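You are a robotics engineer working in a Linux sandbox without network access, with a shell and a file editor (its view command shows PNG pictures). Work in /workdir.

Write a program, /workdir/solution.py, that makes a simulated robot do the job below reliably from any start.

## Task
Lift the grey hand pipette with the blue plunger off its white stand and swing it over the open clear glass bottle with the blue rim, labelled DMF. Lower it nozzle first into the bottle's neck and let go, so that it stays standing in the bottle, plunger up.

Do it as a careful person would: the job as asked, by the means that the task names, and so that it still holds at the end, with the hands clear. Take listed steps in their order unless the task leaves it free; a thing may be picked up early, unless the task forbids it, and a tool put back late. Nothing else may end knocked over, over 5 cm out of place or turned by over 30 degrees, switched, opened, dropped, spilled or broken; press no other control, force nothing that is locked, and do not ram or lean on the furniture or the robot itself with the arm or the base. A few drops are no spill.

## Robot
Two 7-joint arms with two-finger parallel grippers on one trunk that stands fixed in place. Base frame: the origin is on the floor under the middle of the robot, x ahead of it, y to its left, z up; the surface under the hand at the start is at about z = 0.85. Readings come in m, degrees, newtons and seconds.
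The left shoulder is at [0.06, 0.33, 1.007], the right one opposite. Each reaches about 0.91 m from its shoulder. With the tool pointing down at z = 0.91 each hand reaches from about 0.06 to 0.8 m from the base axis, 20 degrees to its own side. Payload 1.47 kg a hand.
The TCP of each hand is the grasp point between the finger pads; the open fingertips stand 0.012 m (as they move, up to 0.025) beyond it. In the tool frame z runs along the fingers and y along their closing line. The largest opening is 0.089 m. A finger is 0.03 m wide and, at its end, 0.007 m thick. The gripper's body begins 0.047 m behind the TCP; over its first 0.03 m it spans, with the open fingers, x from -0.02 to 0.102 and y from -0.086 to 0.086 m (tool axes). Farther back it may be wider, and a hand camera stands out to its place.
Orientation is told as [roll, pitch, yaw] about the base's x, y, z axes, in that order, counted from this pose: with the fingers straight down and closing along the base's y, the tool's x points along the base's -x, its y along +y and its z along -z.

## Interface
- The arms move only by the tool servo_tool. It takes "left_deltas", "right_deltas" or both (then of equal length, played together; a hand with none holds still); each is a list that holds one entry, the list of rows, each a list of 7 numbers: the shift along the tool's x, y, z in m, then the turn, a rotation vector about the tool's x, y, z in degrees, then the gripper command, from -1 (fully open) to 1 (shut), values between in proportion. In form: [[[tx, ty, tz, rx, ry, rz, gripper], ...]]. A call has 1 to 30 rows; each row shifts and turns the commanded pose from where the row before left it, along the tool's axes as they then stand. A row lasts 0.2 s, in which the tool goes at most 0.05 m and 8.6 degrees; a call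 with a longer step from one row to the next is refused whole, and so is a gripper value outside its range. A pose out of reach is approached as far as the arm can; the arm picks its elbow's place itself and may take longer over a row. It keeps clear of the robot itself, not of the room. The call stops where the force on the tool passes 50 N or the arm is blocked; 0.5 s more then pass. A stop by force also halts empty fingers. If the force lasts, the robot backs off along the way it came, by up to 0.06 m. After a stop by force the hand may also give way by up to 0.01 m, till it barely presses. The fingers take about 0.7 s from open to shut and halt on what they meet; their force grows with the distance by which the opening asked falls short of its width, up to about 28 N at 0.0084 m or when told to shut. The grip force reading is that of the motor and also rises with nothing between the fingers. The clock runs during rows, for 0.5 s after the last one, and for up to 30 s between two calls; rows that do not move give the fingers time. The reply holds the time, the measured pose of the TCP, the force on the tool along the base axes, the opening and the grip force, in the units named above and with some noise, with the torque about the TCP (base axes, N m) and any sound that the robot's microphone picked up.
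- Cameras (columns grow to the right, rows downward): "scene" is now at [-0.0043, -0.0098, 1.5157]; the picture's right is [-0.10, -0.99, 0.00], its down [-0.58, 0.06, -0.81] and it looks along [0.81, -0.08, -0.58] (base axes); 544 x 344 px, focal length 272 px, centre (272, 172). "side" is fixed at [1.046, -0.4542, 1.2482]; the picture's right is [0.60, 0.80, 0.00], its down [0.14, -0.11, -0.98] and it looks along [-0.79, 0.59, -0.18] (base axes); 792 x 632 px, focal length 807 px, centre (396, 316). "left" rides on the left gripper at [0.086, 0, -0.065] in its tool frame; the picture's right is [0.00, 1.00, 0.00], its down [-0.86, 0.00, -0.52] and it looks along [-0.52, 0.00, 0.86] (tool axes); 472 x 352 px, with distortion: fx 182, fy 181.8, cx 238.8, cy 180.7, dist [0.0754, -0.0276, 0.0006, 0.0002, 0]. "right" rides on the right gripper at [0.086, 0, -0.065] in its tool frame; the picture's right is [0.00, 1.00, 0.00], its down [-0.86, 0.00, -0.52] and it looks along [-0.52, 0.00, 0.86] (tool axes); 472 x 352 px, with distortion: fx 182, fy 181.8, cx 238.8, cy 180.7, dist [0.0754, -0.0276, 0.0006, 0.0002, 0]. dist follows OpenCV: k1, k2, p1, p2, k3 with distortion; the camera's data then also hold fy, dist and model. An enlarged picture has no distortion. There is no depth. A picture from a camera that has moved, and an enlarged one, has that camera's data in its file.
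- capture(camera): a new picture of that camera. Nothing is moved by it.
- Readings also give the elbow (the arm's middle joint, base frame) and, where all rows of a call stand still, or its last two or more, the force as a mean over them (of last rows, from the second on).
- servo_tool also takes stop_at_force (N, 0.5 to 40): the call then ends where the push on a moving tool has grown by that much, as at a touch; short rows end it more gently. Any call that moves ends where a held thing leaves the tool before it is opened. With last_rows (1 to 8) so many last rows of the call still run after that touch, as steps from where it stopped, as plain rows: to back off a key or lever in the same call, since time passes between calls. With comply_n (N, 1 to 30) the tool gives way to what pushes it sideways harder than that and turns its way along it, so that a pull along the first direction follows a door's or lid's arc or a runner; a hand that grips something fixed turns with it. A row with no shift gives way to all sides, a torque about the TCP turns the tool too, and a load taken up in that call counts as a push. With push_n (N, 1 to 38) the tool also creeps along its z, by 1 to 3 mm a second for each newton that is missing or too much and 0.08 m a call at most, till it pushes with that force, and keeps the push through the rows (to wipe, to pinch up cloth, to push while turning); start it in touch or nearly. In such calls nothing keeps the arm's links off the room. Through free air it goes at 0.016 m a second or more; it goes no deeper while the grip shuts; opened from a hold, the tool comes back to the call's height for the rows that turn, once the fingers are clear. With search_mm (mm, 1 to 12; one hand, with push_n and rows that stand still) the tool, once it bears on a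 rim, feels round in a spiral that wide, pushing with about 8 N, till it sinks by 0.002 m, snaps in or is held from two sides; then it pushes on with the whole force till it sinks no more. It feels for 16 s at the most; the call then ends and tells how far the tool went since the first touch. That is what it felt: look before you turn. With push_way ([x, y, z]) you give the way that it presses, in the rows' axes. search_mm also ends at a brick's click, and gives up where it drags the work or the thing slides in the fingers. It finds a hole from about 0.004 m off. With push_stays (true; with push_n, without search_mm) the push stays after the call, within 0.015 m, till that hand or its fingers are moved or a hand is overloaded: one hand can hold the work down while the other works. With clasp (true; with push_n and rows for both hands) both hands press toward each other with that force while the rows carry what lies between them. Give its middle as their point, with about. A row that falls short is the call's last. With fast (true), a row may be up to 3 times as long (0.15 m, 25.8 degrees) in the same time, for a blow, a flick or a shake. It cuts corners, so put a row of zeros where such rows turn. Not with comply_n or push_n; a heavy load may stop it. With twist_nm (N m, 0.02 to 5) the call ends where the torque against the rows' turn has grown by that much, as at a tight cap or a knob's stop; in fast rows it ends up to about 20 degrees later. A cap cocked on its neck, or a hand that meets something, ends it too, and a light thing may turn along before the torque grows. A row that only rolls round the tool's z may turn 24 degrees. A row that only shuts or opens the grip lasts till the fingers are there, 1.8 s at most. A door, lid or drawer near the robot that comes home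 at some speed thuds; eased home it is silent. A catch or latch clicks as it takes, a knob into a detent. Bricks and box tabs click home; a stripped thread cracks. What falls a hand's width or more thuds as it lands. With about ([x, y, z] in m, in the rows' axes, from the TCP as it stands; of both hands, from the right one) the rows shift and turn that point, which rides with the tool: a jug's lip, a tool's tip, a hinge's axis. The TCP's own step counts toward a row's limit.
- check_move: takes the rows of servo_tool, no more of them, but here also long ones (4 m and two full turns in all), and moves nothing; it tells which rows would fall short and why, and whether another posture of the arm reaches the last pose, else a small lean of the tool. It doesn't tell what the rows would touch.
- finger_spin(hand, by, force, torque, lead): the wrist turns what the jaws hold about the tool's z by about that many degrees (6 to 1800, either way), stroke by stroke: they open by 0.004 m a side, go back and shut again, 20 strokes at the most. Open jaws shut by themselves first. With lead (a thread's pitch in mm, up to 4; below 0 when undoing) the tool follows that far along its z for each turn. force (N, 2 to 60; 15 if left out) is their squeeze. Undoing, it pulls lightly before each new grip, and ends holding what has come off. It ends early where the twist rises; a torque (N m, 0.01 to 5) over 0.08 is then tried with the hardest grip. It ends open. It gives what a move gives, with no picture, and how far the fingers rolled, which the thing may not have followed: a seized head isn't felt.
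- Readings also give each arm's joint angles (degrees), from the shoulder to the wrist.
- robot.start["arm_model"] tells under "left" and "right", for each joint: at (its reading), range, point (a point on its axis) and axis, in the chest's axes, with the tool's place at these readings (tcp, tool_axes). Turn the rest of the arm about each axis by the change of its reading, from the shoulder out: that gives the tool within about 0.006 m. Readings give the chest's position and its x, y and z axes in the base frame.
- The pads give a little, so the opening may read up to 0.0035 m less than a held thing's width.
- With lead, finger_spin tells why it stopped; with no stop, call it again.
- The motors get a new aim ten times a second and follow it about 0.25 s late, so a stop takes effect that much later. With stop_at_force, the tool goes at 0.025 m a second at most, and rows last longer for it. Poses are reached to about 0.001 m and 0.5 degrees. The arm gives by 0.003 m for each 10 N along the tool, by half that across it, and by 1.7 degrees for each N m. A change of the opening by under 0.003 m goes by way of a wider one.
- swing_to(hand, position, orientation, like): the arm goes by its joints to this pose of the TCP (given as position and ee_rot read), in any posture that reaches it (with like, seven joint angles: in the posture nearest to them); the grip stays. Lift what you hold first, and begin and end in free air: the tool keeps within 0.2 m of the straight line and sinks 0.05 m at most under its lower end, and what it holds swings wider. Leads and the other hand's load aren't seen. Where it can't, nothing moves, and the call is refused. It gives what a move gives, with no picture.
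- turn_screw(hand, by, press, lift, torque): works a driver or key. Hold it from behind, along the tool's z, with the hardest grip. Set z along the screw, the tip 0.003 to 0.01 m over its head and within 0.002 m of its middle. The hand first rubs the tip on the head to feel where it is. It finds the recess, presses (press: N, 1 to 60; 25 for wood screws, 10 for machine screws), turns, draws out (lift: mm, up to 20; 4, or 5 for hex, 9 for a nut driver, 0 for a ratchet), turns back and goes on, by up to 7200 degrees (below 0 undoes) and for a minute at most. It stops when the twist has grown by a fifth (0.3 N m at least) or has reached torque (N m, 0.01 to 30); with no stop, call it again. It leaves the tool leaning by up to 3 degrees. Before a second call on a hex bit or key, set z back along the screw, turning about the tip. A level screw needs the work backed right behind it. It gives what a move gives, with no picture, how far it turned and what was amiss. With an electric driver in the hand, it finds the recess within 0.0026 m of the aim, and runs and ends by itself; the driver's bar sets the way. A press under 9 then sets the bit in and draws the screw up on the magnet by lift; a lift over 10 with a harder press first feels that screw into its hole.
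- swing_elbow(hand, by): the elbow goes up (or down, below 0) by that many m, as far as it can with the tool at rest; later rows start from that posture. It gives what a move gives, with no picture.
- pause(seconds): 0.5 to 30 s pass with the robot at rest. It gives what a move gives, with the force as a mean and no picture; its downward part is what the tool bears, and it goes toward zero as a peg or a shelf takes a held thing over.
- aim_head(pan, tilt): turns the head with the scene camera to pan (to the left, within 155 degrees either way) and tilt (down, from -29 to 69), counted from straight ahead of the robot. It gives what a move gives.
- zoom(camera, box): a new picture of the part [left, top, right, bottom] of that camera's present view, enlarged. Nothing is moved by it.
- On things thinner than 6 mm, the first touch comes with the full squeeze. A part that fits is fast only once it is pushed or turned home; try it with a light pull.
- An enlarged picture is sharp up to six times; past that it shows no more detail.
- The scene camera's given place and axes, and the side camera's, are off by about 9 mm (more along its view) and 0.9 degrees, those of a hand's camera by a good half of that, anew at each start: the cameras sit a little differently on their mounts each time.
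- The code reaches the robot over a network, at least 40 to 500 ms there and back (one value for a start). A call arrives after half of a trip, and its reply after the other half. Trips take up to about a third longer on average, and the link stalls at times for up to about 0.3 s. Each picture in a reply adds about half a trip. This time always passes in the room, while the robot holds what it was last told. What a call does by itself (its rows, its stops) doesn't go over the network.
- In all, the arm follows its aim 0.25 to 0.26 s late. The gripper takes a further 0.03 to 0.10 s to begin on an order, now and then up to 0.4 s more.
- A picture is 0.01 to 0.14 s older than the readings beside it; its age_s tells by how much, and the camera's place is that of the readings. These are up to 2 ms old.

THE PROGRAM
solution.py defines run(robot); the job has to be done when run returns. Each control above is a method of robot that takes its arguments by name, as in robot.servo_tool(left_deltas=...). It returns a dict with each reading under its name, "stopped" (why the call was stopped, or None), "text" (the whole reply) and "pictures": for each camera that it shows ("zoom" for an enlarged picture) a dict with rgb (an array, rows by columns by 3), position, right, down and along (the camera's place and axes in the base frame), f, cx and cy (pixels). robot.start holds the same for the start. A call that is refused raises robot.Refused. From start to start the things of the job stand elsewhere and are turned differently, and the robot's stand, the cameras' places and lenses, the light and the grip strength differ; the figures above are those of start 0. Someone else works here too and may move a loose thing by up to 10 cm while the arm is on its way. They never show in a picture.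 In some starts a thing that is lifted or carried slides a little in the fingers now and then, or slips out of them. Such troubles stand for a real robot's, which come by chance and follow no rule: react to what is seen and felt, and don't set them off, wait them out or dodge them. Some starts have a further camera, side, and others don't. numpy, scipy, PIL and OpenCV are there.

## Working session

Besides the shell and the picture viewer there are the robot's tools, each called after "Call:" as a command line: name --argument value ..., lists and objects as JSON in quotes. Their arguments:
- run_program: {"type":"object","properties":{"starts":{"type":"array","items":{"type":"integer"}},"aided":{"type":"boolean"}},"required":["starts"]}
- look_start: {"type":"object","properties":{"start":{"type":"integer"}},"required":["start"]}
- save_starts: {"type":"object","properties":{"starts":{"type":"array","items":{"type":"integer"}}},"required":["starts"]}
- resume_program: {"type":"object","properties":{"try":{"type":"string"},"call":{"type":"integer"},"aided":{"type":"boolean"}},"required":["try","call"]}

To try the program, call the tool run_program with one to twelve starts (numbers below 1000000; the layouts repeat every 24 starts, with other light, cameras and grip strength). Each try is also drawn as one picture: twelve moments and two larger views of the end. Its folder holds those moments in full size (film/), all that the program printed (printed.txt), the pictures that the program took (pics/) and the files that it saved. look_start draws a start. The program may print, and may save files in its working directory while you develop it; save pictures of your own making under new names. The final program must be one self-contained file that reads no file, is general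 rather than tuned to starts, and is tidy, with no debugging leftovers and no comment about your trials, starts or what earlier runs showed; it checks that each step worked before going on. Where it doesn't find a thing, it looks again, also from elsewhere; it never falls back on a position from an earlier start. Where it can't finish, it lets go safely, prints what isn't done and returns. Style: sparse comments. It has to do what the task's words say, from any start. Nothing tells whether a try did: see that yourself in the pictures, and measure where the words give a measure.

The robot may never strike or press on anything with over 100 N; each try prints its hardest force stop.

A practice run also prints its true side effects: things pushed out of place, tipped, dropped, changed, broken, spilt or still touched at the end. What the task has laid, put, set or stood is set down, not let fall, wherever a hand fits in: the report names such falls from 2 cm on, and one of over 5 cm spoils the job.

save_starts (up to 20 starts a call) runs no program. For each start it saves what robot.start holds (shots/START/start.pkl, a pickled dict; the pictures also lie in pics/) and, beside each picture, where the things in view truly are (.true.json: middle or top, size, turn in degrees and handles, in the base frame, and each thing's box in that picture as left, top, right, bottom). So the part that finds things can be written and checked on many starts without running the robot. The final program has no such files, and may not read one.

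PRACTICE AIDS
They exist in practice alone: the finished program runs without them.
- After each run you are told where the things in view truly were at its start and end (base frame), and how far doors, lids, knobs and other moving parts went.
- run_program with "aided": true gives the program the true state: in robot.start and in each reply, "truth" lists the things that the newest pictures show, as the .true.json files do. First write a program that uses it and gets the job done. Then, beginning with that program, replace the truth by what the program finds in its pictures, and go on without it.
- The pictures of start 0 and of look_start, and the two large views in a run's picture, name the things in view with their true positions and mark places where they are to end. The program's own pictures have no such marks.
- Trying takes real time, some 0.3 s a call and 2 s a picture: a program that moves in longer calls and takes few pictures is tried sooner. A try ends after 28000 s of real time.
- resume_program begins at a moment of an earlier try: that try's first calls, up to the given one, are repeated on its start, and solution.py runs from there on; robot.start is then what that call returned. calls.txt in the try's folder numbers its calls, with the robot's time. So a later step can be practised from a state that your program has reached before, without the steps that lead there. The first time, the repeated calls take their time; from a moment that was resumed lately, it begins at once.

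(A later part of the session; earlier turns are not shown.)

View /tmp/end035.png

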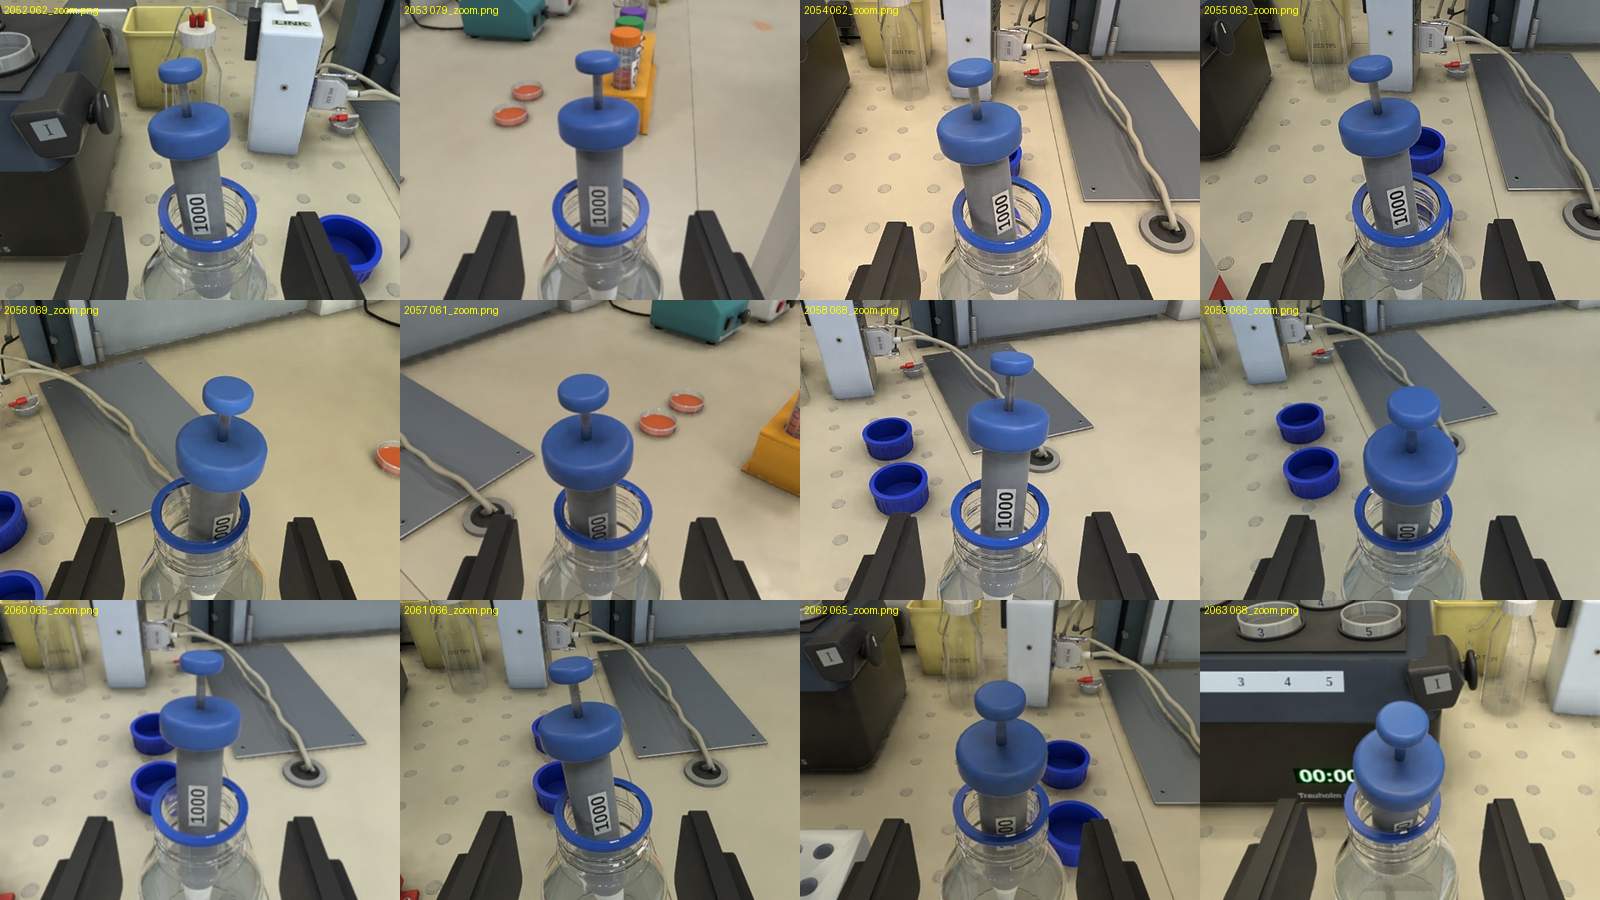

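Call:
run_program --starts '[2064,2065,2066,2067,2068,2069,2070,2071,2072,2073,2074,2075]'

```text
start 2064: the program ran to its end; ended at 74 s after 73 calls; force stops 0; side effects: none; picture: runs/036_start2064/film.png
truly, at the start (base frame, m): hand pipette middle [0.5, -0.07, 0.985], turned -90.0 degrees; glass bottle middle [0.688, 0.023, 0.921], turned -115.0 degrees; pipette plunger middle [0.5, -0.07, 1.096], slid to -0.0 (shut 0.0, open 0.014); pipette stand middle [0.5, -0.07, 0.959], turned -90.0 degrees; tube cap middle [0.65, -0.366, 0.964], turned 175.0 degrees
truly, at the end (base frame, m): hand pipette middle [0.683, 0.026, 0.945], turned -101.0 degrees; glass bottle middle [0.688, 0.023, 0.921], turned -115.0 degrees; pipette plunger middle [0.708, 0.02, 1.052], slid to -0.0 (shut 0.0, open 0.014); glass vial middle [0.67, 0.189, 0.943], turned -77.0 degrees; sample pot cap middle [0.619, 0.104, 0.901], turned -90.0 degrees; glass vial middle [0.67, 0.205, 0.943], turned -64.0 degrees; glass vial middle [0.67, 0.221, 0.943], turned -101.0 degrees; pipette stand middle [0.5, -0.07, 0.959], turned -90.0 degrees; glass vial middle [0.67, 0.237, 0.943], turned -88.0 degrees; glass vial middle [0.691, 0.237, 0.943], turned -85.0 degrees; glass vial middle [0.711, 0.237, 0.943], turned -82.0 degrees; sample pot middle [0.619, 0.104, 0.877], turned -90.0 degrees; glass vial middle [0.67, 0.253, 0.943], turned -75.0 degrees; glass vial middle [0.691, 0.253, 0.943], turned -72.0 degrees; glass vial middle [0.732, 0.237, 0.943], turned -79.0 degrees; glass vial middle [0.711, 0.253, 0.943], turned -69.0 degrees
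truly, parts that move: pipette plunger slides from 0 (shut) to 14 (open) mm: -0 at the start, -0 to -0 on the way, -0 at the end; tip drawer slides from 0 (shut) to 380 (open) mm: 0 at the start, 0 to 0 on the way, 0 at the end
Done: the pipette stands in the bottle.

start 2065: the program ran to its end; ended at 68 s after 54 calls; force stops 0; side effects: none; picture: runs/036_start2065/film.png
truly, at the start (base frame, m): hand pipette middle [0.5, -0.07, 0.985], turned -90.0 degrees; glass bottle middle [0.561, 0.291, 0.921], turned 88.0 degrees; pipette plunger middle [0.5, -0.07, 1.096], slid to -0.0 (shut 0.0, open 0.014); pipette stand middle [0.5, -0.07, 0.959], turned -90.0 degrees; sample pot cap middle [0.619, 0.104, 0.901], turned -90.0 degrees; tube cap middle [0.65, -0.366, 0.964], turned 175.0 degrees
truly, at the end (base frame, m): hand pipette middle [0.559, 0.292, 0.946], turned -78.0 degrees; glass bottle middle [0.561, 0.291, 0.921], turned 88.0 degrees; pipette plunger middle [0.577, 0.296, 1.055], slid to -0.0 (shut 0.0, open 0.014); glass vial middle [0.67, 0.253, 0.943], turned -75.0 degrees; glass vial middle [0.67, 0.27, 0.943], turned -62.0 degrees; glass vial middle [0.67, 0.237, 0.943], turned -88.0 degrees; glass vial middle [0.67, 0.286, 0.943], turned -99.0 degrees; glass vial middle [0.67, 0.221, 0.943], turned -101.0 degrees; glass vial middle [0.67, 0.302, 0.943], turned -86.0 degrees; glass vial middle [0.67, 0.205, 0.943], turned -64.0 degrees; glass vial middle [0.67, 0.318, 0.943], turned -73.0 degrees; glass vial middle [0.67, 0.189, 0.943], turned -77.0 degrees; glass vial middle [0.691, 0.253, 0.943], turned -72.0 degrees; glass vial middle [0.691, 0.27, 0.943], turned -109.0 degrees; glass vial middle [0.691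, 0.237, 0.943], turned -85.0 degrees; glass vial middle [0.691, 0.286, 0.943], turned -96.0 degrees
truly, parts that move: pipette plunger slides from 0 (shut) to 14 (open) mm: -0 at the start, -0 to -0 on the way, -0 at the end; tip drawer slides from 0 (shut) to 380 (open) mm: 0 at the start, 0 to 0 on the way, 0 at the end
Done: the pipette stands in the bottle.

start 2066: the program ran to its end; ended at 72 s after 71 calls; force stops 0; side effects: none; picture: runs/036_start2066/film.png
truly, at the start (base frame, m): hand pipette middle [0.5, -0.17, 0.985], turned -90.0 degrees; glass bottle middle [0.846, 0.124, 0.921], turned -38.0 degrees; pipette plunger middle [0.5, -0.17, 1.096], slid to -0.0 (shut 0.0, open 0.014); pipette stand middle [0.5, -0.17, 0.959], turned -90.0 degrees; glass vial middle [0.67, 0.105, 0.943], turned -64.0 degrees; glass vial middle [0.67, 0.121, 0.943], turned -101.0 degrees; glass vial middle [0.67, 0.089, 0.943], turned -77.0 degrees; sample pot cap middle [0.619, 0.004, 0.901], turned -90.0 degrees; used pipette tip middle [0.567, 0.093, 0.853], turned -160.0 degrees; glass vial middle [0.691, 0.137, 0.943], turned -85.0 degrees; glass vial middle [0.691, 0.153, 0.943], turned -72.0 degrees; sample pot middle [0.619, 0.004, 0.877], turned -90.0 degrees; glass vial middle [0.711, 0.137, 0.943], turned -82.0 degrees; glass vial middle [0.711, 0.153, 0.943], turned -69.0 degrees; vial rack middle [0.701, 0.165, 0.93], turned -90.0 degrees; glass vial middle [0.711, 0.186, 0.943], turned -93.0 degrees
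truly, at the end (base frame, m): hand pipette middle [0.843, 0.124, 0.945], turned -122.0 degrees; glass bottle middle [0.846, 0.124, 0.921], turned -38.0 degrees; pipette plunger middle [0.863, 0.129, 1.054], slid to -0.0 (shut 0.0, open 0.014); glass vial middle [0.732, 0.137, 0.943], turned -79.0 degrees; glass vial middle [0.711, 0.137, 0.943], turned -82.0 degrees; glass vial middle [0.711, 0.153, 0.943], turned -69.0 degrees; glass vial middle [0.732, 0.186, 0.943], turned -90.0 degrees; shaker dial middle [0.949, 0.123, 0.976], turned to 0.0 degrees (shut 0.0, open 140.0); glass vial middle [0.691, 0.137, 0.943], turned -85.0 degrees; glass vial middle [0.711, 0.186, 0.943], turned -93.0 degrees; glass vial middle [0.691, 0.153, 0.943], turned -72.0 degrees; glass vial middle [0.732, 0.218, 0.943], turned -64.0 degrees; glass vial middle [0.67, 0.121, 0.943], turned -101.0 degrees; glass vial middle [0.67, 0.105, 0.943], turned -64.0 degrees; glass vial middle [0.67, 0.089, 0.943], turned -77.0 degrees; glass vial middle [0.711, 0.218, 0.943], turned -67.0 degrees
truly, parts that move: pipette plunger slides from 0 (shut) to 14 (open) mm: -0 at the start, -0 to -0 on the way, -0 at the end; tip drawer slides from 0 (shut) to 380 (open) mm: 0 at the start, 0 to 0 on the way, 0 at the end; shaker dial turns from 0 (shut) to 140 (open) degrees: 0 at the start, 0 to 0 on the way, 0 at the end; shaker table slides from -3 (shut) to 3 (open) mm: 0 at the start, 0 to 0 on the way, 0 at the end
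Setback: the pipette slid in the fingers.
Done: the pipette stands in the bottle.

start 2067: the program ran to its end; ended at 121 s after 86 calls; force stops 0; side effects: none; picture: runs/036_start2067/film.png
truly, at the start (base frame, m): hand pipette middle [0.5, -0.12, 0.985], turned -90.0 degrees; glass bottle middle [0.72, 0.022, 0.921], turned -29.0 degrees; pipette plunger middle [0.5, -0.12, 1.096], slid to -0.0 (shut 0.0, open 0.014); pipette stand middle [0.5, -0.12, 0.959], turned -90.0 degrees
truly, at the end (base frame, m): hand pipette middle [0.725, 0.021, 0.945], turned -66.0 degrees; glass bottle middle [0.72, 0.022, 0.921], turned -29.0 degrees
truly, parts that move: pipette plunger slides from 0 (shut) to 14 (open) mm: -0 at the start, -0 to -0 on the way, -0 at the end; tip drawer slides from 0 (shut) to 380 (open) mm: 0 at the start, 0 to 0 on the way, 0 at the end
Setback: the pipette slid in the fingers.
Setback: the pipette was not seen standing in the bottle.
Done: the pipette stands in the bottle.

start 2068: the program ran to its end; ended at 68 s after 61 calls; force stops 0; side effects: none; picture: runs/036_start2068/film.png
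truly, at the start (base frame, m): hand pipette middle [0.55, -0.12, 0.985], turned -90.0 degrees; glass bottle middle [0.659, -0.132, 0.921], turned -2.0 degrees; pipette plunger middle [0.55, -0.12, 1.096], slid to -0.0 (shut 0.0, open 0.014)
truly, at the end (base frame, m): hand pipette middle [0.655, -0.129, 0.945], turned 173.0 degrees; glass bottle middle [0.659, -0.132, 0.921], turned -2.0 degrees; pipette plunger middle [0.677, -0.138, 1.053], slid to -0.0 (shut 0.0, open 0.014); pipette stand middle [0.55, -0.12, 0.959], turned -90.0 degrees; sample pot cap middle [0.669, 0.054, 0.901], turned -90.0 degrees; sample pot middle [0.669, 0.054, 0.877], turned -90.0 degrees; vial rack middle [0.751, 0.215, 0.93], turned -90.0 degrees; used pipette tip middle [0.617, 0.143, 0.853], turned -160.0 degrees; bottle cap middle [0.875, -0.012, 0.862], turned -90.0 degrees; tube cap middle [0.7, -0.416, 0.964], turned 175.0 degrees
truly, parts that move: pipette plunger slides from 0 (shut) to 14 (open) mm: -0 at the start, -0 to -0 on the way, -0 at the end; tip drawer slides from 0 (shut) to 380 (open) mm: 0 at the start, 0 to 0 on the way, 0 at the end
Done: the pipette stands in the bottle.

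start 2069: the program ran to its end; ended at 59 s after 55 calls; force stops 0; side effects: none; picture: runs/036_start2069/film.png
truly, at the start (base frame, m): hand pipette middle [0.5, -0.17, 0.985], turned -90.0 degrees; glass bottle middle [0.613, -0.086, 0.921], turned 88.0 degrees; pipette plunger middle [0.5, -0.17, 1.096], slid to -0.0 (shut 0.0, open 0.014); pipette stand middle [0.5, -0.17, 0.959], turned -90.0 degrees; tube cap middle [0.65, -0.466, 0.964], turned 175.0 degrees; tube cap middle [0.65, -0.508, 0.964], turned 175.0 degrees; tube cap middle [0.65, -0.55, 0.964], turned 175.0 degrees; sample tube middle [0.65, -0.466, 0.91], turned 175.0 degrees
truly, at the end (base frame, m): hand pipette middle [0.611, -0.085, 0.946], turned -114.0 degrees; glass bottle middle [0.613, -0.086, 0.921], turned 88.0 degrees; pipette plunger middle [0.629, -0.081, 1.055], slid to -0.0 (shut 0.0, open 0.014); pipette stand middle [0.5, -0.17, 0.959], turned -90.0 degrees; sample pot cap middle [0.619, 0.004, 0.901], turned -90.0 degrees; glass vial middle [0.67, 0.089, 0.943], turned -77.0 degrees; glass vial middle [0.67, 0.105, 0.943], turned -64.0 degrees; glass vial middle [0.67, 0.121, 0.943], turned -101.0 degrees; sample pot middle [0.619, 0.004, 0.877], turned -90.0 degrees; glass vial middle [0.67, 0.137, 0.943], turned -88.0 degrees; glass vial middle [0.67, 0.153, 0.943], turned -75.0 degrees; glass vial middle [0.67, 0.17, 0.943], turned -62.0 degrees; glass vial middle [0.67, 0.186, 0.943], turned -99.0 degrees; used pipette tip middle [0.567, 0.093, 0.853], turned -160.0 degrees; vial rack middle [0.701, 0.165, 0.93], turned -90.0 degrees
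truly, parts that move: pipette plunger slides from 0 (shut) to 14 (open) mm: -0 at the start, -0 to -0 on the way, -0 at the end; tip drawer slides from 0 (shut) to 380 (open) mm: 0 at the start, 0 to 0 on the way, 0 at the end
Done: the pipette stands in the bottle.

start 2070: the program ran to its end; ended at 59 s after 56 calls; force stops 0; side effects: none; picture: runs/036_start2070/film.png
truly, at the start (base frame, m): hand pipette middle [0.55, -0.07, 0.985], turned -90.0 degrees; glass bottle middle [0.738, -0.039, 0.921], turned 91.0 degrees; pipette plunger middle [0.55, -0.07, 1.096], slid to -0.0 (shut 0.0, open 0.014); pipette stand middle [0.55, -0.07, 0.959], turned -90.0 degrees
truly, at the end (base frame, m): hand pipette middle [0.732, -0.038, 0.944], turned -102.0 degrees; glass bottle middle [0.738, -0.039, 0.921], turned 91.0 degrees; pipette plunger middle [0.759, -0.037, 1.051], slid to -0.0 (shut 0.0, open 0.014); pipette stand middle [0.55, -0.07, 0.959], turned -90.0 degrees; sample pot cap middle [0.669, 0.104, 0.901], turned -90.0 degrees; sample pot middle [0.669, 0.104, 0.877], turned -90.0 degrees; vial rack middle [0.751, 0.265, 0.93], turned -90.0 degrees; bottle cap middle [0.875, 0.038, 0.862], turned -90.0 degrees; used pipette tip middle [0.617, 0.193, 0.853], turned -160.0 degrees
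truly, parts that move: pipette plunger slides from 0 (shut) to 14 (open) mm: -0 at the start, -0 to -0 on the way, -0 at the end; tip drawer slides from 0 (shut) to 380 (open) mm: 0 at the start, 0 to 0 on the way, 0 at the end; shaker dial turns from 0 (shut) to 140 (open) degrees: 0 at the start, 0 to 0 on the way, 0 at the end
Done: the pipette stands in the bottle.

start 2071: the program ran to its end; ended at 59 s after 56 calls; force stops 0; side effects: none; picture: runs/036_start2071/film.png
truly, at the start (base frame, m): hand pipette middle [0.55, -0.17, 0.985], turned -90.0 degrees; glass bottle middle [0.605, 0.191, 0.921], turned -2.0 degrees; pipette plunger middle [0.55, -0.17, 1.096], slid to -0.0 (shut 0.0, open 0.014); pipette stand middle [0.55, -0.17, 0.959], turned -90.0 degrees
truly, at the end (base frame, m): hand pipette middle [0.605, 0.192, 0.946], turned -132.0 degrees; glass bottle middle [0.605, 0.191, 0.921], turned -2.0 degrees; pipette plunger middle [0.616, 0.179, 1.055], slid to -0.0 (shut 0.0, open 0.014); glass vial middle [0.72, 0.186, 0.943], turned -99.0 degrees; glass vial middle [0.72, 0.202, 0.943], turned -86.0 degrees; glass vial middle [0.72, 0.17, 0.943], turned -62.0 degrees; glass vial middle [0.72, 0.218, 0.943], turned -73.0 degrees; glass vial middle [0.72, 0.153, 0.943], turned -75.0 degrees; glass vial middle [0.72, 0.234, 0.943], turned -110.0 degrees; glass vial middle [0.72, 0.137, 0.943], turned -88.0 degrees; glass vial middle [0.72, 0.121, 0.943], turned -101.0 degrees; glass vial middle [0.72, 0.105, 0.943], turned -64.0 degrees; glass vial middle [0.741, 0.186, 0.943], turned -96.0 degrees; glass vial middle [0.741, 0.202, 0.943], turned -83.0 degrees; glass vial middle [0.741, 0.17, 0.943], turned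 -109.0 degrees; glass vial middle [0.741, 0.218, 0.943], turned -70.0 degrees
truly, parts that move: pipette plunger slides from 0 (shut) to 14 (open) mm: -0 at the start, -0 to -0 on the way, -0 at the end; tip drawer slides from 0 (shut) to 380 (open) mm: 0 at the start, 0 to 0 on the way, 0 at the end
Done: the pipette stands in the bottle.

start 2072: the program ran to its end; ended at 64 s after 54 calls; force stops 0; side effects: none; picture: runs/036_start2072/film.png
truly, at the start (base frame, m): hand pipette middle [0.55, -0.12, 0.985], turned -90.0 degrees; glass bottle middle [0.784, 0.007, 0.921], turned 44.0 degrees; pipette plunger middle [0.55, -0.12, 1.096], slid to -0.0 (shut 0.0, open 0.014); pipette stand middle [0.55, -0.12, 0.959], turned -90.0 degrees; used pipette tip middle [0.617, 0.143, 0.853], turned -160.0 degrees; sample pot cap middle [0.669, 0.054, 0.901], turned -90.0 degrees; glass vial middle [0.72, 0.139, 0.943], turned -77.0 degrees; glass vial middle [0.72, 0.155, 0.943], turned -64.0 degrees; sample pot middle [0.669, 0.054, 0.877], turned -90.0 degrees
truly, at the end (base frame, m): hand pipette middle [0.782, 0.008, 0.946], turned -98.0 degrees; glass bottle middle [0.784, 0.007, 0.921], turned 45.0 degrees; pipette plunger middle [0.779, 0.018, 1.056], slid to -0.0 (shut 0.0, open 0.014); glass vial middle [0.72, 0.139, 0.943], turned -77.0 degrees; glass vial middle [0.72, 0.155, 0.943], turned -64.0 degrees; sample pot cap middle [0.669, 0.054, 0.901], turned -90.0 degrees; sample pot middle [0.669, 0.054, 0.877], turned -90.0 degrees; vial rack middle [0.751, 0.215, 0.93], turned -90.0 degrees; pipette stand middle [0.55, -0.12, 0.959], turned -90.0 degrees; bottle cap middle [0.875, -0.012, 0.862], turned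 -90.0 degrees; used pipette tip middle [0.617, 0.143, 0.853], turned -160.0 degrees; shaker dial middle [0.999, 0.173, 0.976], turned to 0.0 degrees (shut 0.0, open 140.0)
truly, parts that move: pipette plunger slides from 0 (shut) to 14 (open) mm: -0 at the start, -0 to -0 on the way, -0 at the end; tip drawer slides from 0 (shut) to 380 (open) mm: 0 at the start, 0 to 0 on the way, 0 at the end; shaker dial turns from 0 (shut) to 140 (open) degrees: 0 at the start, 0 to 0 on the way, 0 at the end
Done: the pipette stands in the bottle.

start 2073: the program ran to its end; ended at 81 s after 57 calls; force stops 0; side effects: none; picture: runs/036_start2073/film.png
truly, at the start (base frame, m): hand pipette middle [0.5, -0.12, 0.985], turned -90.0 degrees; glass bottle middle [0.688, -0.043, 0.921], turned -60.0 degrees; pipette plunger middle [0.5, -0.12, 1.096], slid to -0.0 (shut 0.0, open 0.014); pipette stand middle [0.5, -0.12, 0.959], turned -90.0 degrees
truly, at the end (base frame, m): hand pipette middle [0.687, -0.042, 0.946], turned -111.0 degrees; glass bottle middle [0.688, -0.043, 0.921], turned -60.0 degrees; pipette plunger middle [0.703, -0.048, 1.055], slid to -0.0 (shut 0.0, open 0.014); sample pot cap middle [0.619, 0.054, 0.901], turned -90.0 degrees; pipette stand middle [0.5, -0.12, 0.959], turned -90.0 degrees; sample pot middle [0.619, 0.054, 0.877], turned -90.0 degrees; vial rack middle [0.701, 0.215, 0.93], turned -90.0 degrees; used pipette tip middle [0.567, 0.143, 0.853], turned -160.0 degrees; bottle cap middle [0.825, -0.012, 0.862], turned -90.0 degrees
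truly, parts that move: pipette plunger slides from 0 (shut) to 14 (open) mm: -0 at the start, -0 to -0 on the way, -0 at the end; tip drawer slides from 0 (shut) to 380 (open) mm: 0 at the start, 0 to 0 on the way, 0 at the end; shaker dial turns from 0 (shut) to 140 (open) degrees: 0 at the start, 0 to 0 on the way, 0 at the end
Done: the pipette stands in the bottle.

start 2074: the program ran to its end; ended at 72 s after 56 calls; force stops 0; side effects: none; picture: runs/036_start2074/film.png
truly, at the start (base frame, m): hand pipette middle [0.55, -0.12, 0.985], turned -90.0 degrees; glass bottle middle [0.748, -0.001, 0.921], turned 99.0 degrees; pipette plunger middle [0.55, -0.12, 1.096], slid to -0.0 (shut 0.0, open 0.014)
truly, at the end (base frame, m): hand pipette middle [0.749, 0.0, 0.946], turned -88.0 degrees; glass bottle middle [0.748, -0.001, 0.921], turned 99.0 degrees; pipette plunger middle [0.742, 0.012, 1.056], slid to -0.0 (shut 0.0, open 0.014); sample pot cap middle [0.669, 0.054, 0.901], turned -90.0 degrees; pipette stand middle [0.549, -0.12, 0.959], turned -90.0 degrees; sample pot middle [0.669, 0.054, 0.877], turned -90.0 degrees; vial rack middle [0.751, 0.215, 0.93], turned -90.0 degrees; used pipette tip middle [0.617, 0.143, 0.853], turned -160.0 degrees; bottle cap middle [0.875, -0.012, 0.862], turned -90.0 degrees; shaker dial middle [0.999, 0.173, 0.976], turned to 0.0 degrees (shut 0.0, open 140.0)
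truly, parts that move: pipette plunger slides from 0 (shut) to 14 (open) mm: -0 at the start, -0 to -0 on the way, -0 at the end; tip drawer slides from 0 (shut) to 380 (open) mm: 0 at the start, 0 to 0 on the way, 0 at the end; shaker dial turns from 0 (shut) to 140 (open) degrees: 0 at the start, 0 to 0 on the way, 0 at the end
Done: the pipette stands in the bottle.

start 2075: the program ran to its end; ended at 77 s after 56 calls; force stops 0; side effects: none; picture: runs/036_start2075/film.png
truly, at the start (base frame, m): hand pipette middle [0.5, -0.17, 0.985], turned -90.0 degrees; glass bottle middle [0.836, 0.031, 0.921], turned 136.0 degrees; pipette plunger middle [0.5, -0.17, 1.096], slid to -0.0 (shut 0.0, open 0.014); pipette stand middle [0.5, -0.17, 0.959], turned -90.0 degrees; glass vial middle [0.67, 0.105, 0.943], turned -64.0 degrees; glass vial middle [0.67, 0.121, 0.943], turned -101.0 degrees; glass vial middle [0.67, 0.089, 0.943], turned -77.0 degrees; glass vial middle [0.67, 0.137, 0.943], turned -88.0 degrees; used pipette tip middle [0.567, 0.093, 0.853], turned -160.0 degrees; glass vial middle [0.67, 0.153, 0.943], turned -75.0 degrees; sample pot cap middle [0.619, 0.004, 0.901], turned -90.0 degrees; glass vial middle [0.67, 0.17, 0.943], turned -62.0 degrees; glass vial middle [0.67, 0.186, 0.943], turned -99.0 degrees; glass vial middle [0.67, 0.202, 0.943], turned -86.0 degrees; glass vial middle [0.67, 0.218, 0.943], turned -73.0 degrees; glass vial middle [0.691, 0.137, 0.943], turned -85.0 degrees
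truly, at the end (base frame, m): hand pipette middle [0.833, 0.031, 0.946], turned -85.0 degrees; glass bottle middle [0.836, 0.031, 0.921], turned 136.0 degrees; pipette plunger middle [0.844, 0.045, 1.055], slid to -0.0 (shut 0.0, open 0.014); glass vial middle [0.732, 0.137, 0.943], turned -79.0 degrees; glass vial middle [0.67, 0.089, 0.943], turned -77.0 degrees; glass vial middle [0.711, 0.137, 0.943], turned -82.0 degrees; glass vial middle [0.67, 0.105, 0.943], turned -64.0 degrees; glass vial middle [0.732, 0.153, 0.943], turned -66.0 degrees; glass vial middle [0.691, 0.137, 0.943], turned -85.0 degrees; glass vial middle [0.67, 0.121, 0.943], turned -101.0 degrees; glass vial middle [0.711, 0.153, 0.943], turned -69.0 degrees; shaker dial middle [0.949, 0.123, 0.976], turned to 0.0 degrees (shut 0.0, open 140.0); glass vial middle [0.732, 0.17, 0.943], turned -103.0 degrees; glass vial middle [0.691, 0.153, 0.943], turned -72.0 degrees; glass vial middle [0.67, 0.137, 0.943], turned -88.0 degrees; glass vial middle [0.711, 0.17, 0.943], turned -106.0 degrees
truly, parts that move: pipette plunger slides from 0 (shut) to 14 (open) mm: -0 at the start, -0 to -0 on the way, -0 at the end; tip drawer slides from 0 (shut) to 380 (open) mm: 0 at the start, 0 to 0 on the way, 0 at the end; shaker dial turns from 0 (shut) to 140 (open) degrees: 0 at the start, 0 to 0 on the way, 0 at the end
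Done: the pipette stands in the bottle.
```

```bash
cd /workdir && python - <<'E'
from PIL import Image, ImageDraw
import glob
def sheet(items,out,cols=4,size=(400,300)):
    W=Image.new('RGB',(cols*size[0],-(-len(items)//cols)*size[1]))
    for i,(f,t) in enumerate(items):
        im=Image.open(f).convert('RGB').resize(size)
        ImageDraw.Draw(im).text((4,4),t,fill=(255,255,0))
        W.paste(im,((i%cols)*size[0],(i//cols)*size[1]))
    W.save(out)
items=[]
for d in sorted(glob.glob('runs/036_start*')):
    f=sorted(glob.glob(d+'/pics/*zoom*.png'))[-1]
    items.append((f,d[-4:]+' '+f.split('/')[-1]))
sheet(items,'/tmp/end036.png')
fs=sorted(glob.glob('runs/036_start2067/pics/*zoom*.png'))[-30:]
sheet([(f,f.split('/')[-1]) for f in fs],'/tmp/z2067.png',6,(266,200))
E
tail -52 runs/036_start2067/calls.txt | paste - - - -; echo; cat runs/036_start2064/calls.txt | paste - - - - - -
```

```text
35 51.6 s servo_tool	36 54.2 s servo_tool	37 54.7 s zoom	38 55.8 s zoom
39 56.5 s zoom	40 57.3 s zoom	41 58.1 s zoom	42 60.5 s servo_tool
43 63.0 s servo_tool	44 64.9 s servo_tool	45 65.3 s zoom	46 67.3 s servo_tool
47 67.7 s zoom	48 68.4 s zoom	49 69.0 s zoom	50 69.9 s zoom
51 70.9 s zoom	52 71.7 s zoom	53 74.6 s servo_tool	54 76.4 s servo_tool
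55 79.7 s servo_tool	56 80.4 s zoom	57 81.0 s zoom	58 81.8 s zoom
59 82.4 s zoom	60 84.7 s servo_tool	61 86.3 s servo_tool	62 86.7 s zoom
63 87.3 s zoom	64 88.0 s zoom	65 93.0 s servo_tool	66 97.0 s servo_tool
67 98.4 s servo_tool	68 99.9 s servo_tool	69 102.9 s servo_tool	70 103.3 s zoom
71 106.3 s servo_tool	72 107.6 s servo_tool	73 111.5 s swing_to	74 113.0 s aim_head
75 113.5 s capture	76 114.1 s zoom	77 114.7 s zoom	78 115.4 s zoom
79 116.0 s zoom	80 116.6 s zoom	81 117.3 s zoom	82 118.0 s zoom
83 118.7 s zoom	84 119.4 s zoom	85 120.1 s zoom	86 120.7 s zoom

1 3.0 s servo_tool	2 6.0 s servo_tool	3 7.3 s aim_head	4 7.4 s capture	5 7.5 s zoom	6 7.7 s zoom
7 7.8 s zoom	8 8.0 s zoom	9 10.5 s zoom	10 10.6 s zoom	11 10.8 s zoom	12 10.9 s zoom
13 15.9 s swing_to	14 18.1 s servo_tool	15 19.7 s servo_tool	16 19.8 s zoom	17 21.2 s servo_tool	18 21.3 s zoom
19 21.5 s zoom	20 21.6 s zoom	21 21.8 s zoom	22 22.0 s zoom	23 22.1 s zoom	24 22.2 s zoom
25 27.2 s servo_tool	26 27.2 s zoom	27 27.4 s zoom	28 27.6 s zoom	29 27.7 s zoom	30 29.0 s swing_to
31 31.2 s servo_tool	32 32.2 s servo_tool	33 32.3 s zoom	34 32.5 s zoom	35 32.6 s zoom	36 32.8 s zoom
37 33.0 s zoom	38 33.1 s zoom	39 35.6 s servo_tool	40 35.7 s zoom	41 37.4 s servo_tool	42 38.6 s servo_tool
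43 38.7 s zoom	44 41.1 s servo_tool	45 42.3 s servo_tool	46 42.4 s zoom	47 43.9 s servo_tool	48 45.1 s servo_tool
49 45.2 s zoom	50 47.3 s servo_tool	51 48.7 s servo_tool	52 50.9 s servo_tool	53 51.0 s zoom	54 53.8 s servo_tool
55 53.9 s zoom	56 54.5 s zoom	57 54.6 s zoom	58 54.8 s zoom	59 54.9 s zoom	60 57.0 s servo_tool
61 58.2 s servo_tool	62 58.3 s zoom	63 58.4 s zoom	64 58.6 s zoom	65 58.7 s zoom	66 63.3 s servo_tool
67 63.4 s zoom	68 67.0 s servo_tool	69 68.2 s servo_tool	70 69.4 s servo_tool	71 71.6 s servo_tool	72 71.7 s zoom
73 74.2 s servo_tool					
```

View /tmp/end036.png

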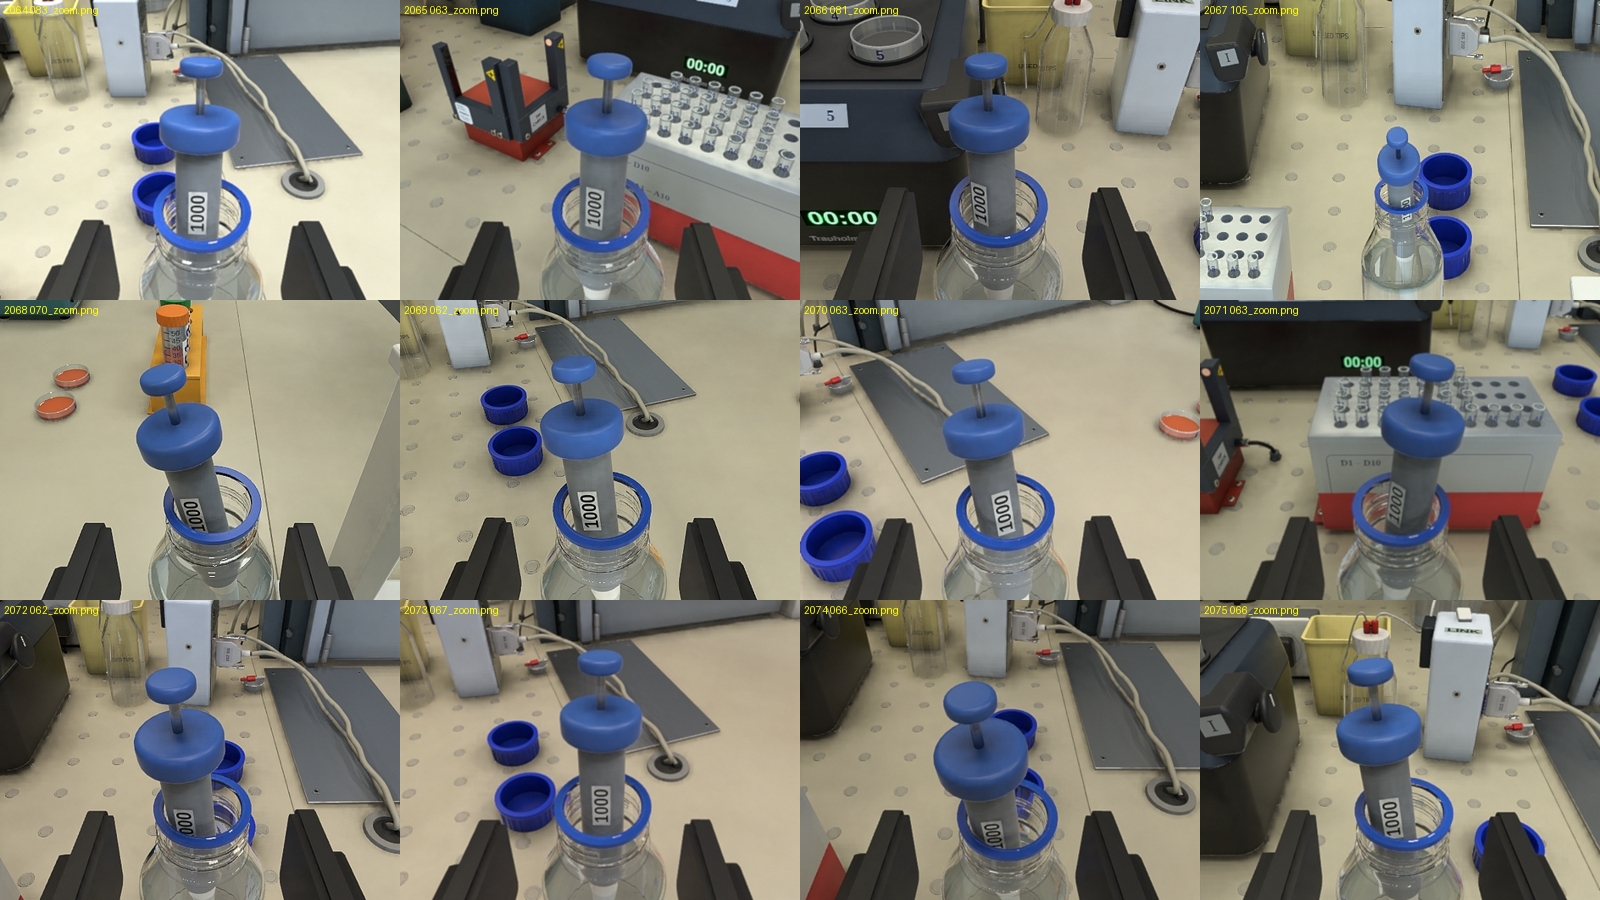

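View /tmp/z2067.png

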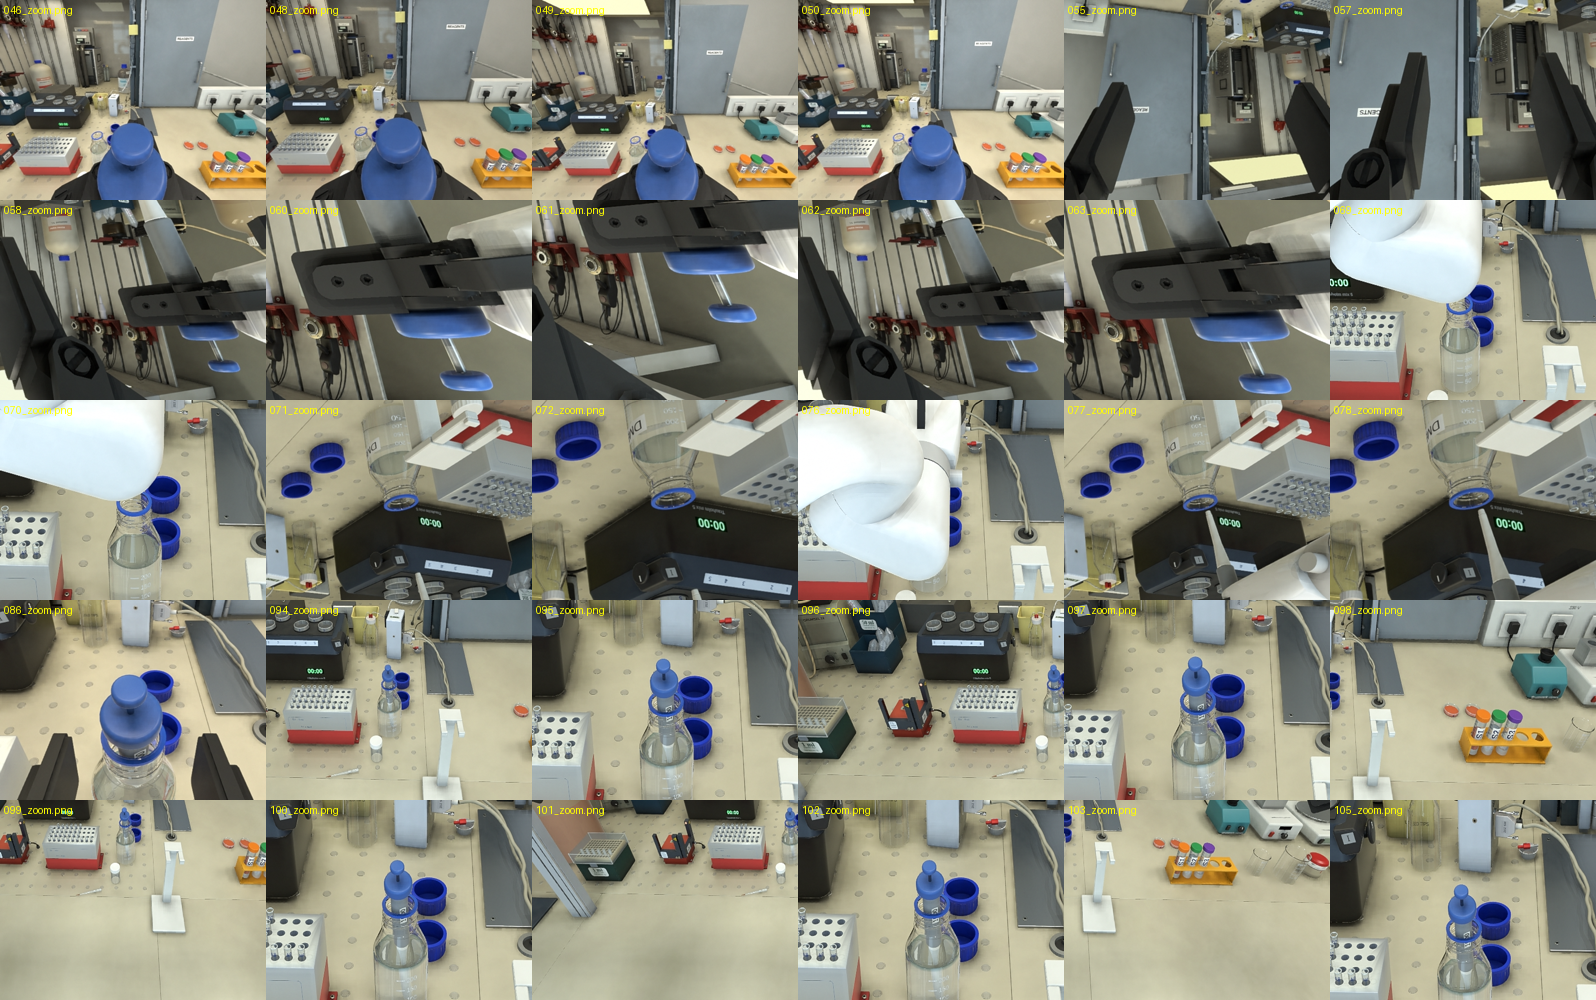

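View /workdir/runs/036_start2067/film.png

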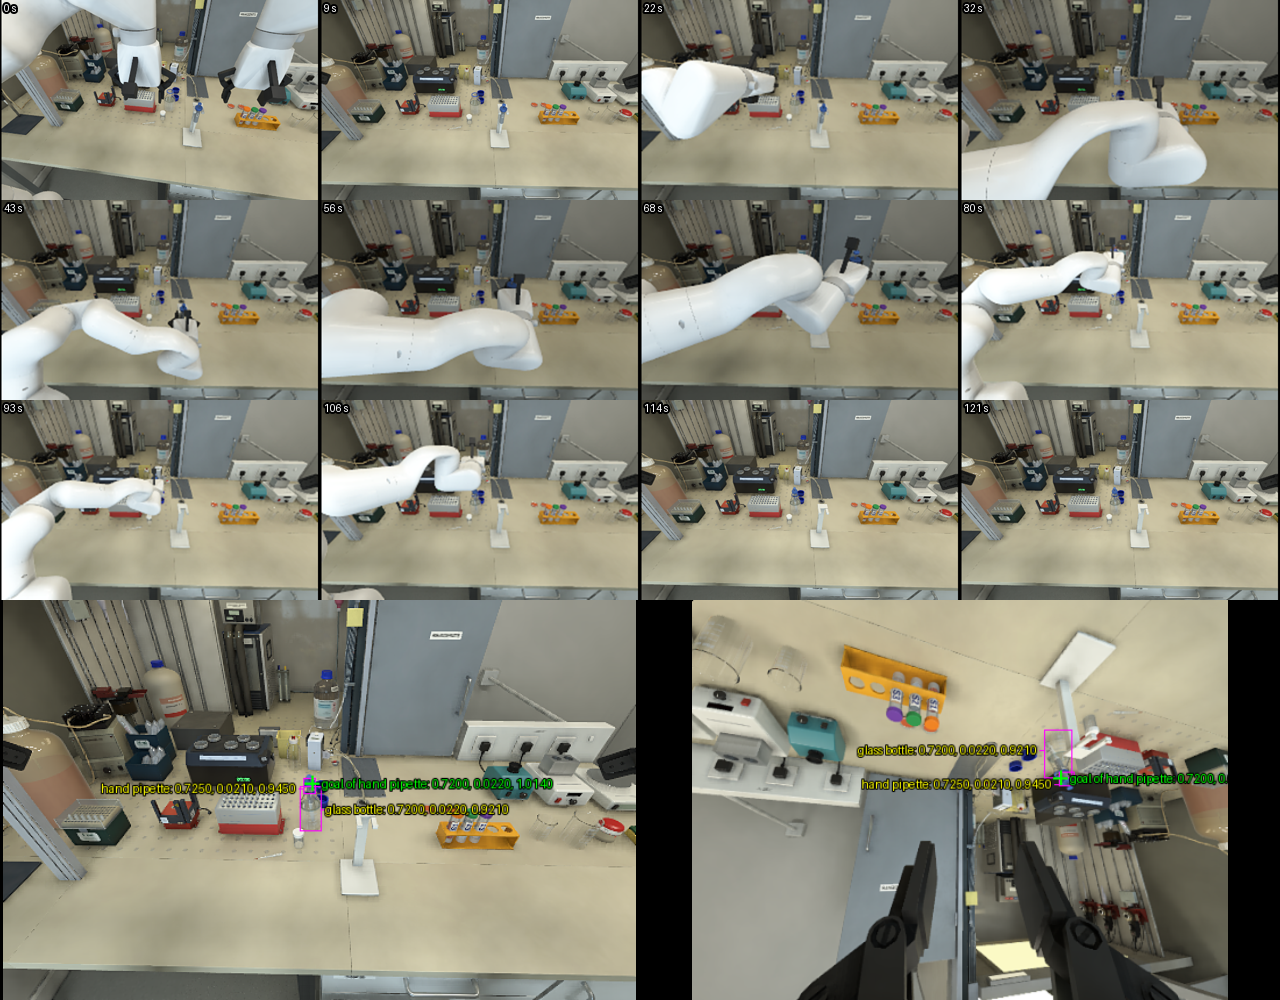

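```bash
cd /workdir && python - <<'E'
from PIL import Image, ImageDraw
import glob, json, numpy as np, re
W=Image.new('RGB',(8*200,6*150))
for n,d in enumerate(sorted(glob.glob('runs/03[56]_start*'))):
    held=[]
    for f in sorted(glob.glob(d+'/pics/*zoom*.png')):
        a=np.asarray(Image.open(f).convert('RGB')).astype(float)
        blue=((a[...,2]-np.maximum(a[...,0],a[...,1]))/(a[...,2]+20)>0.2)
        h,w=blue.shape
        share=blue[:,int(.38*w):int(.62*w)].mean()
        held.append((f,share))
    held=[f for f,s in held[:-1] if s>0.27]
    if d.endswith('2067'): held=[f for f in held if int(f.split('/')[-1][:3])<52]
    for k,f in enumerate((held[min(1,len(held)-1)],held[-1])):
        im=Image.open(f).convert('RGB').resize((200,150))
        ImageDraw.Draw(im).text((3,3),d[-4:]+' '+f.split('/')[-1][:3],fill=(255,0,0))
        W.paste(im,(((n%4)*2+k)*200,(n//4)*150))
W.save('/tmp/held.png')
E
cmp solution.py runs/036_start2075/solution.py && echo "final file is the one tried"; grep -nE "open\(|pickle|truth|imwrite|\.save\(" solution.py
```

```text
final file is the one tried
```

View /tmp/held.png

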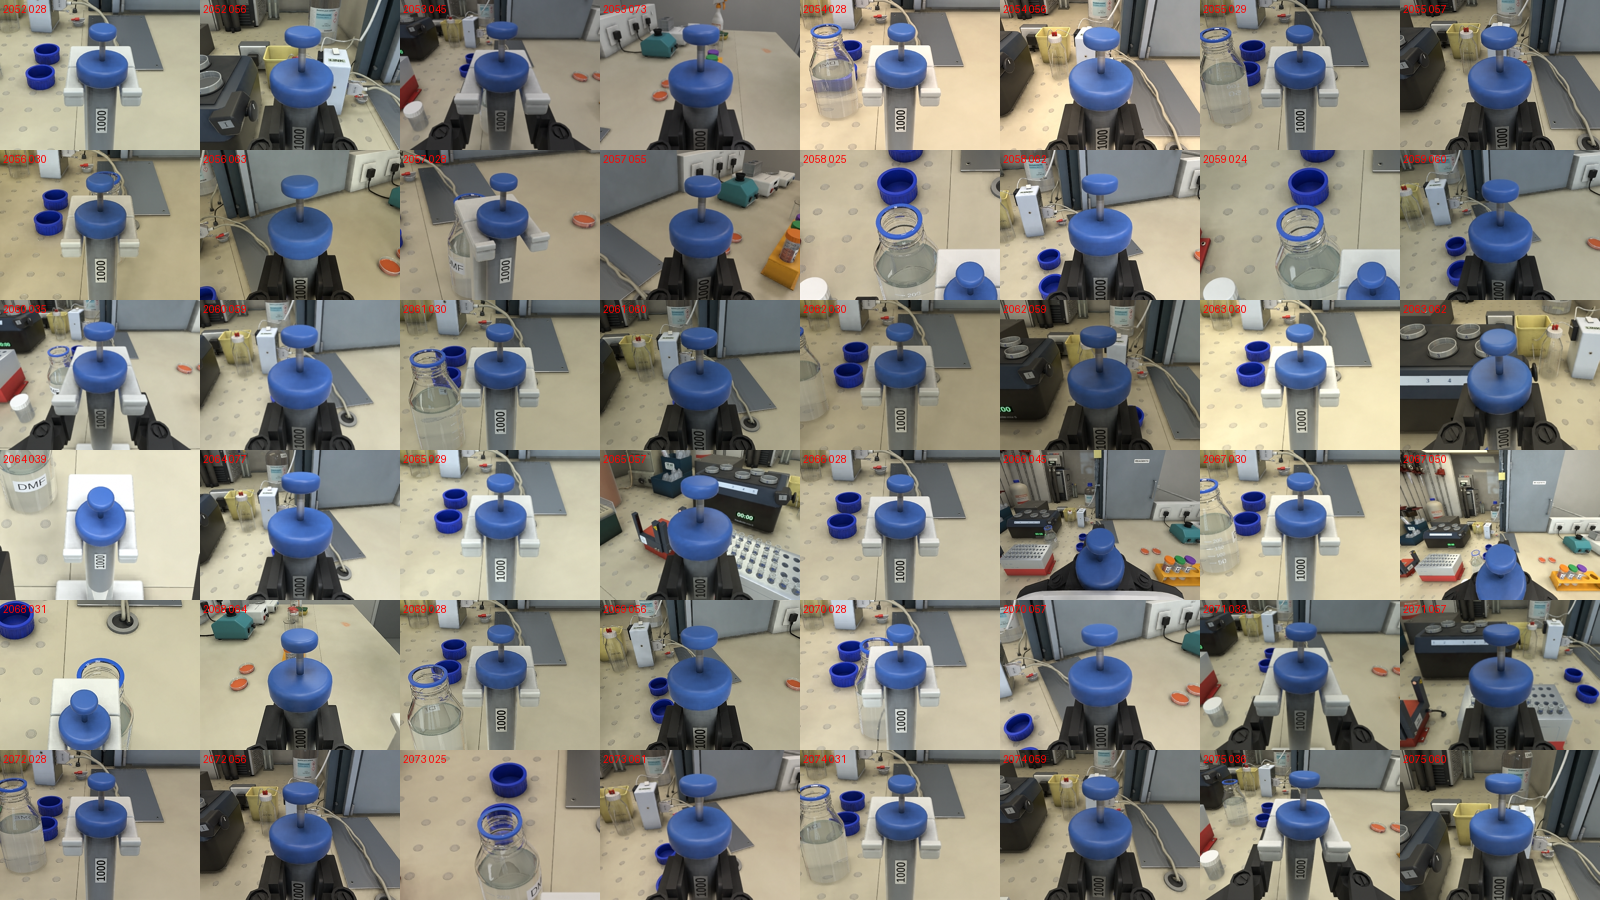

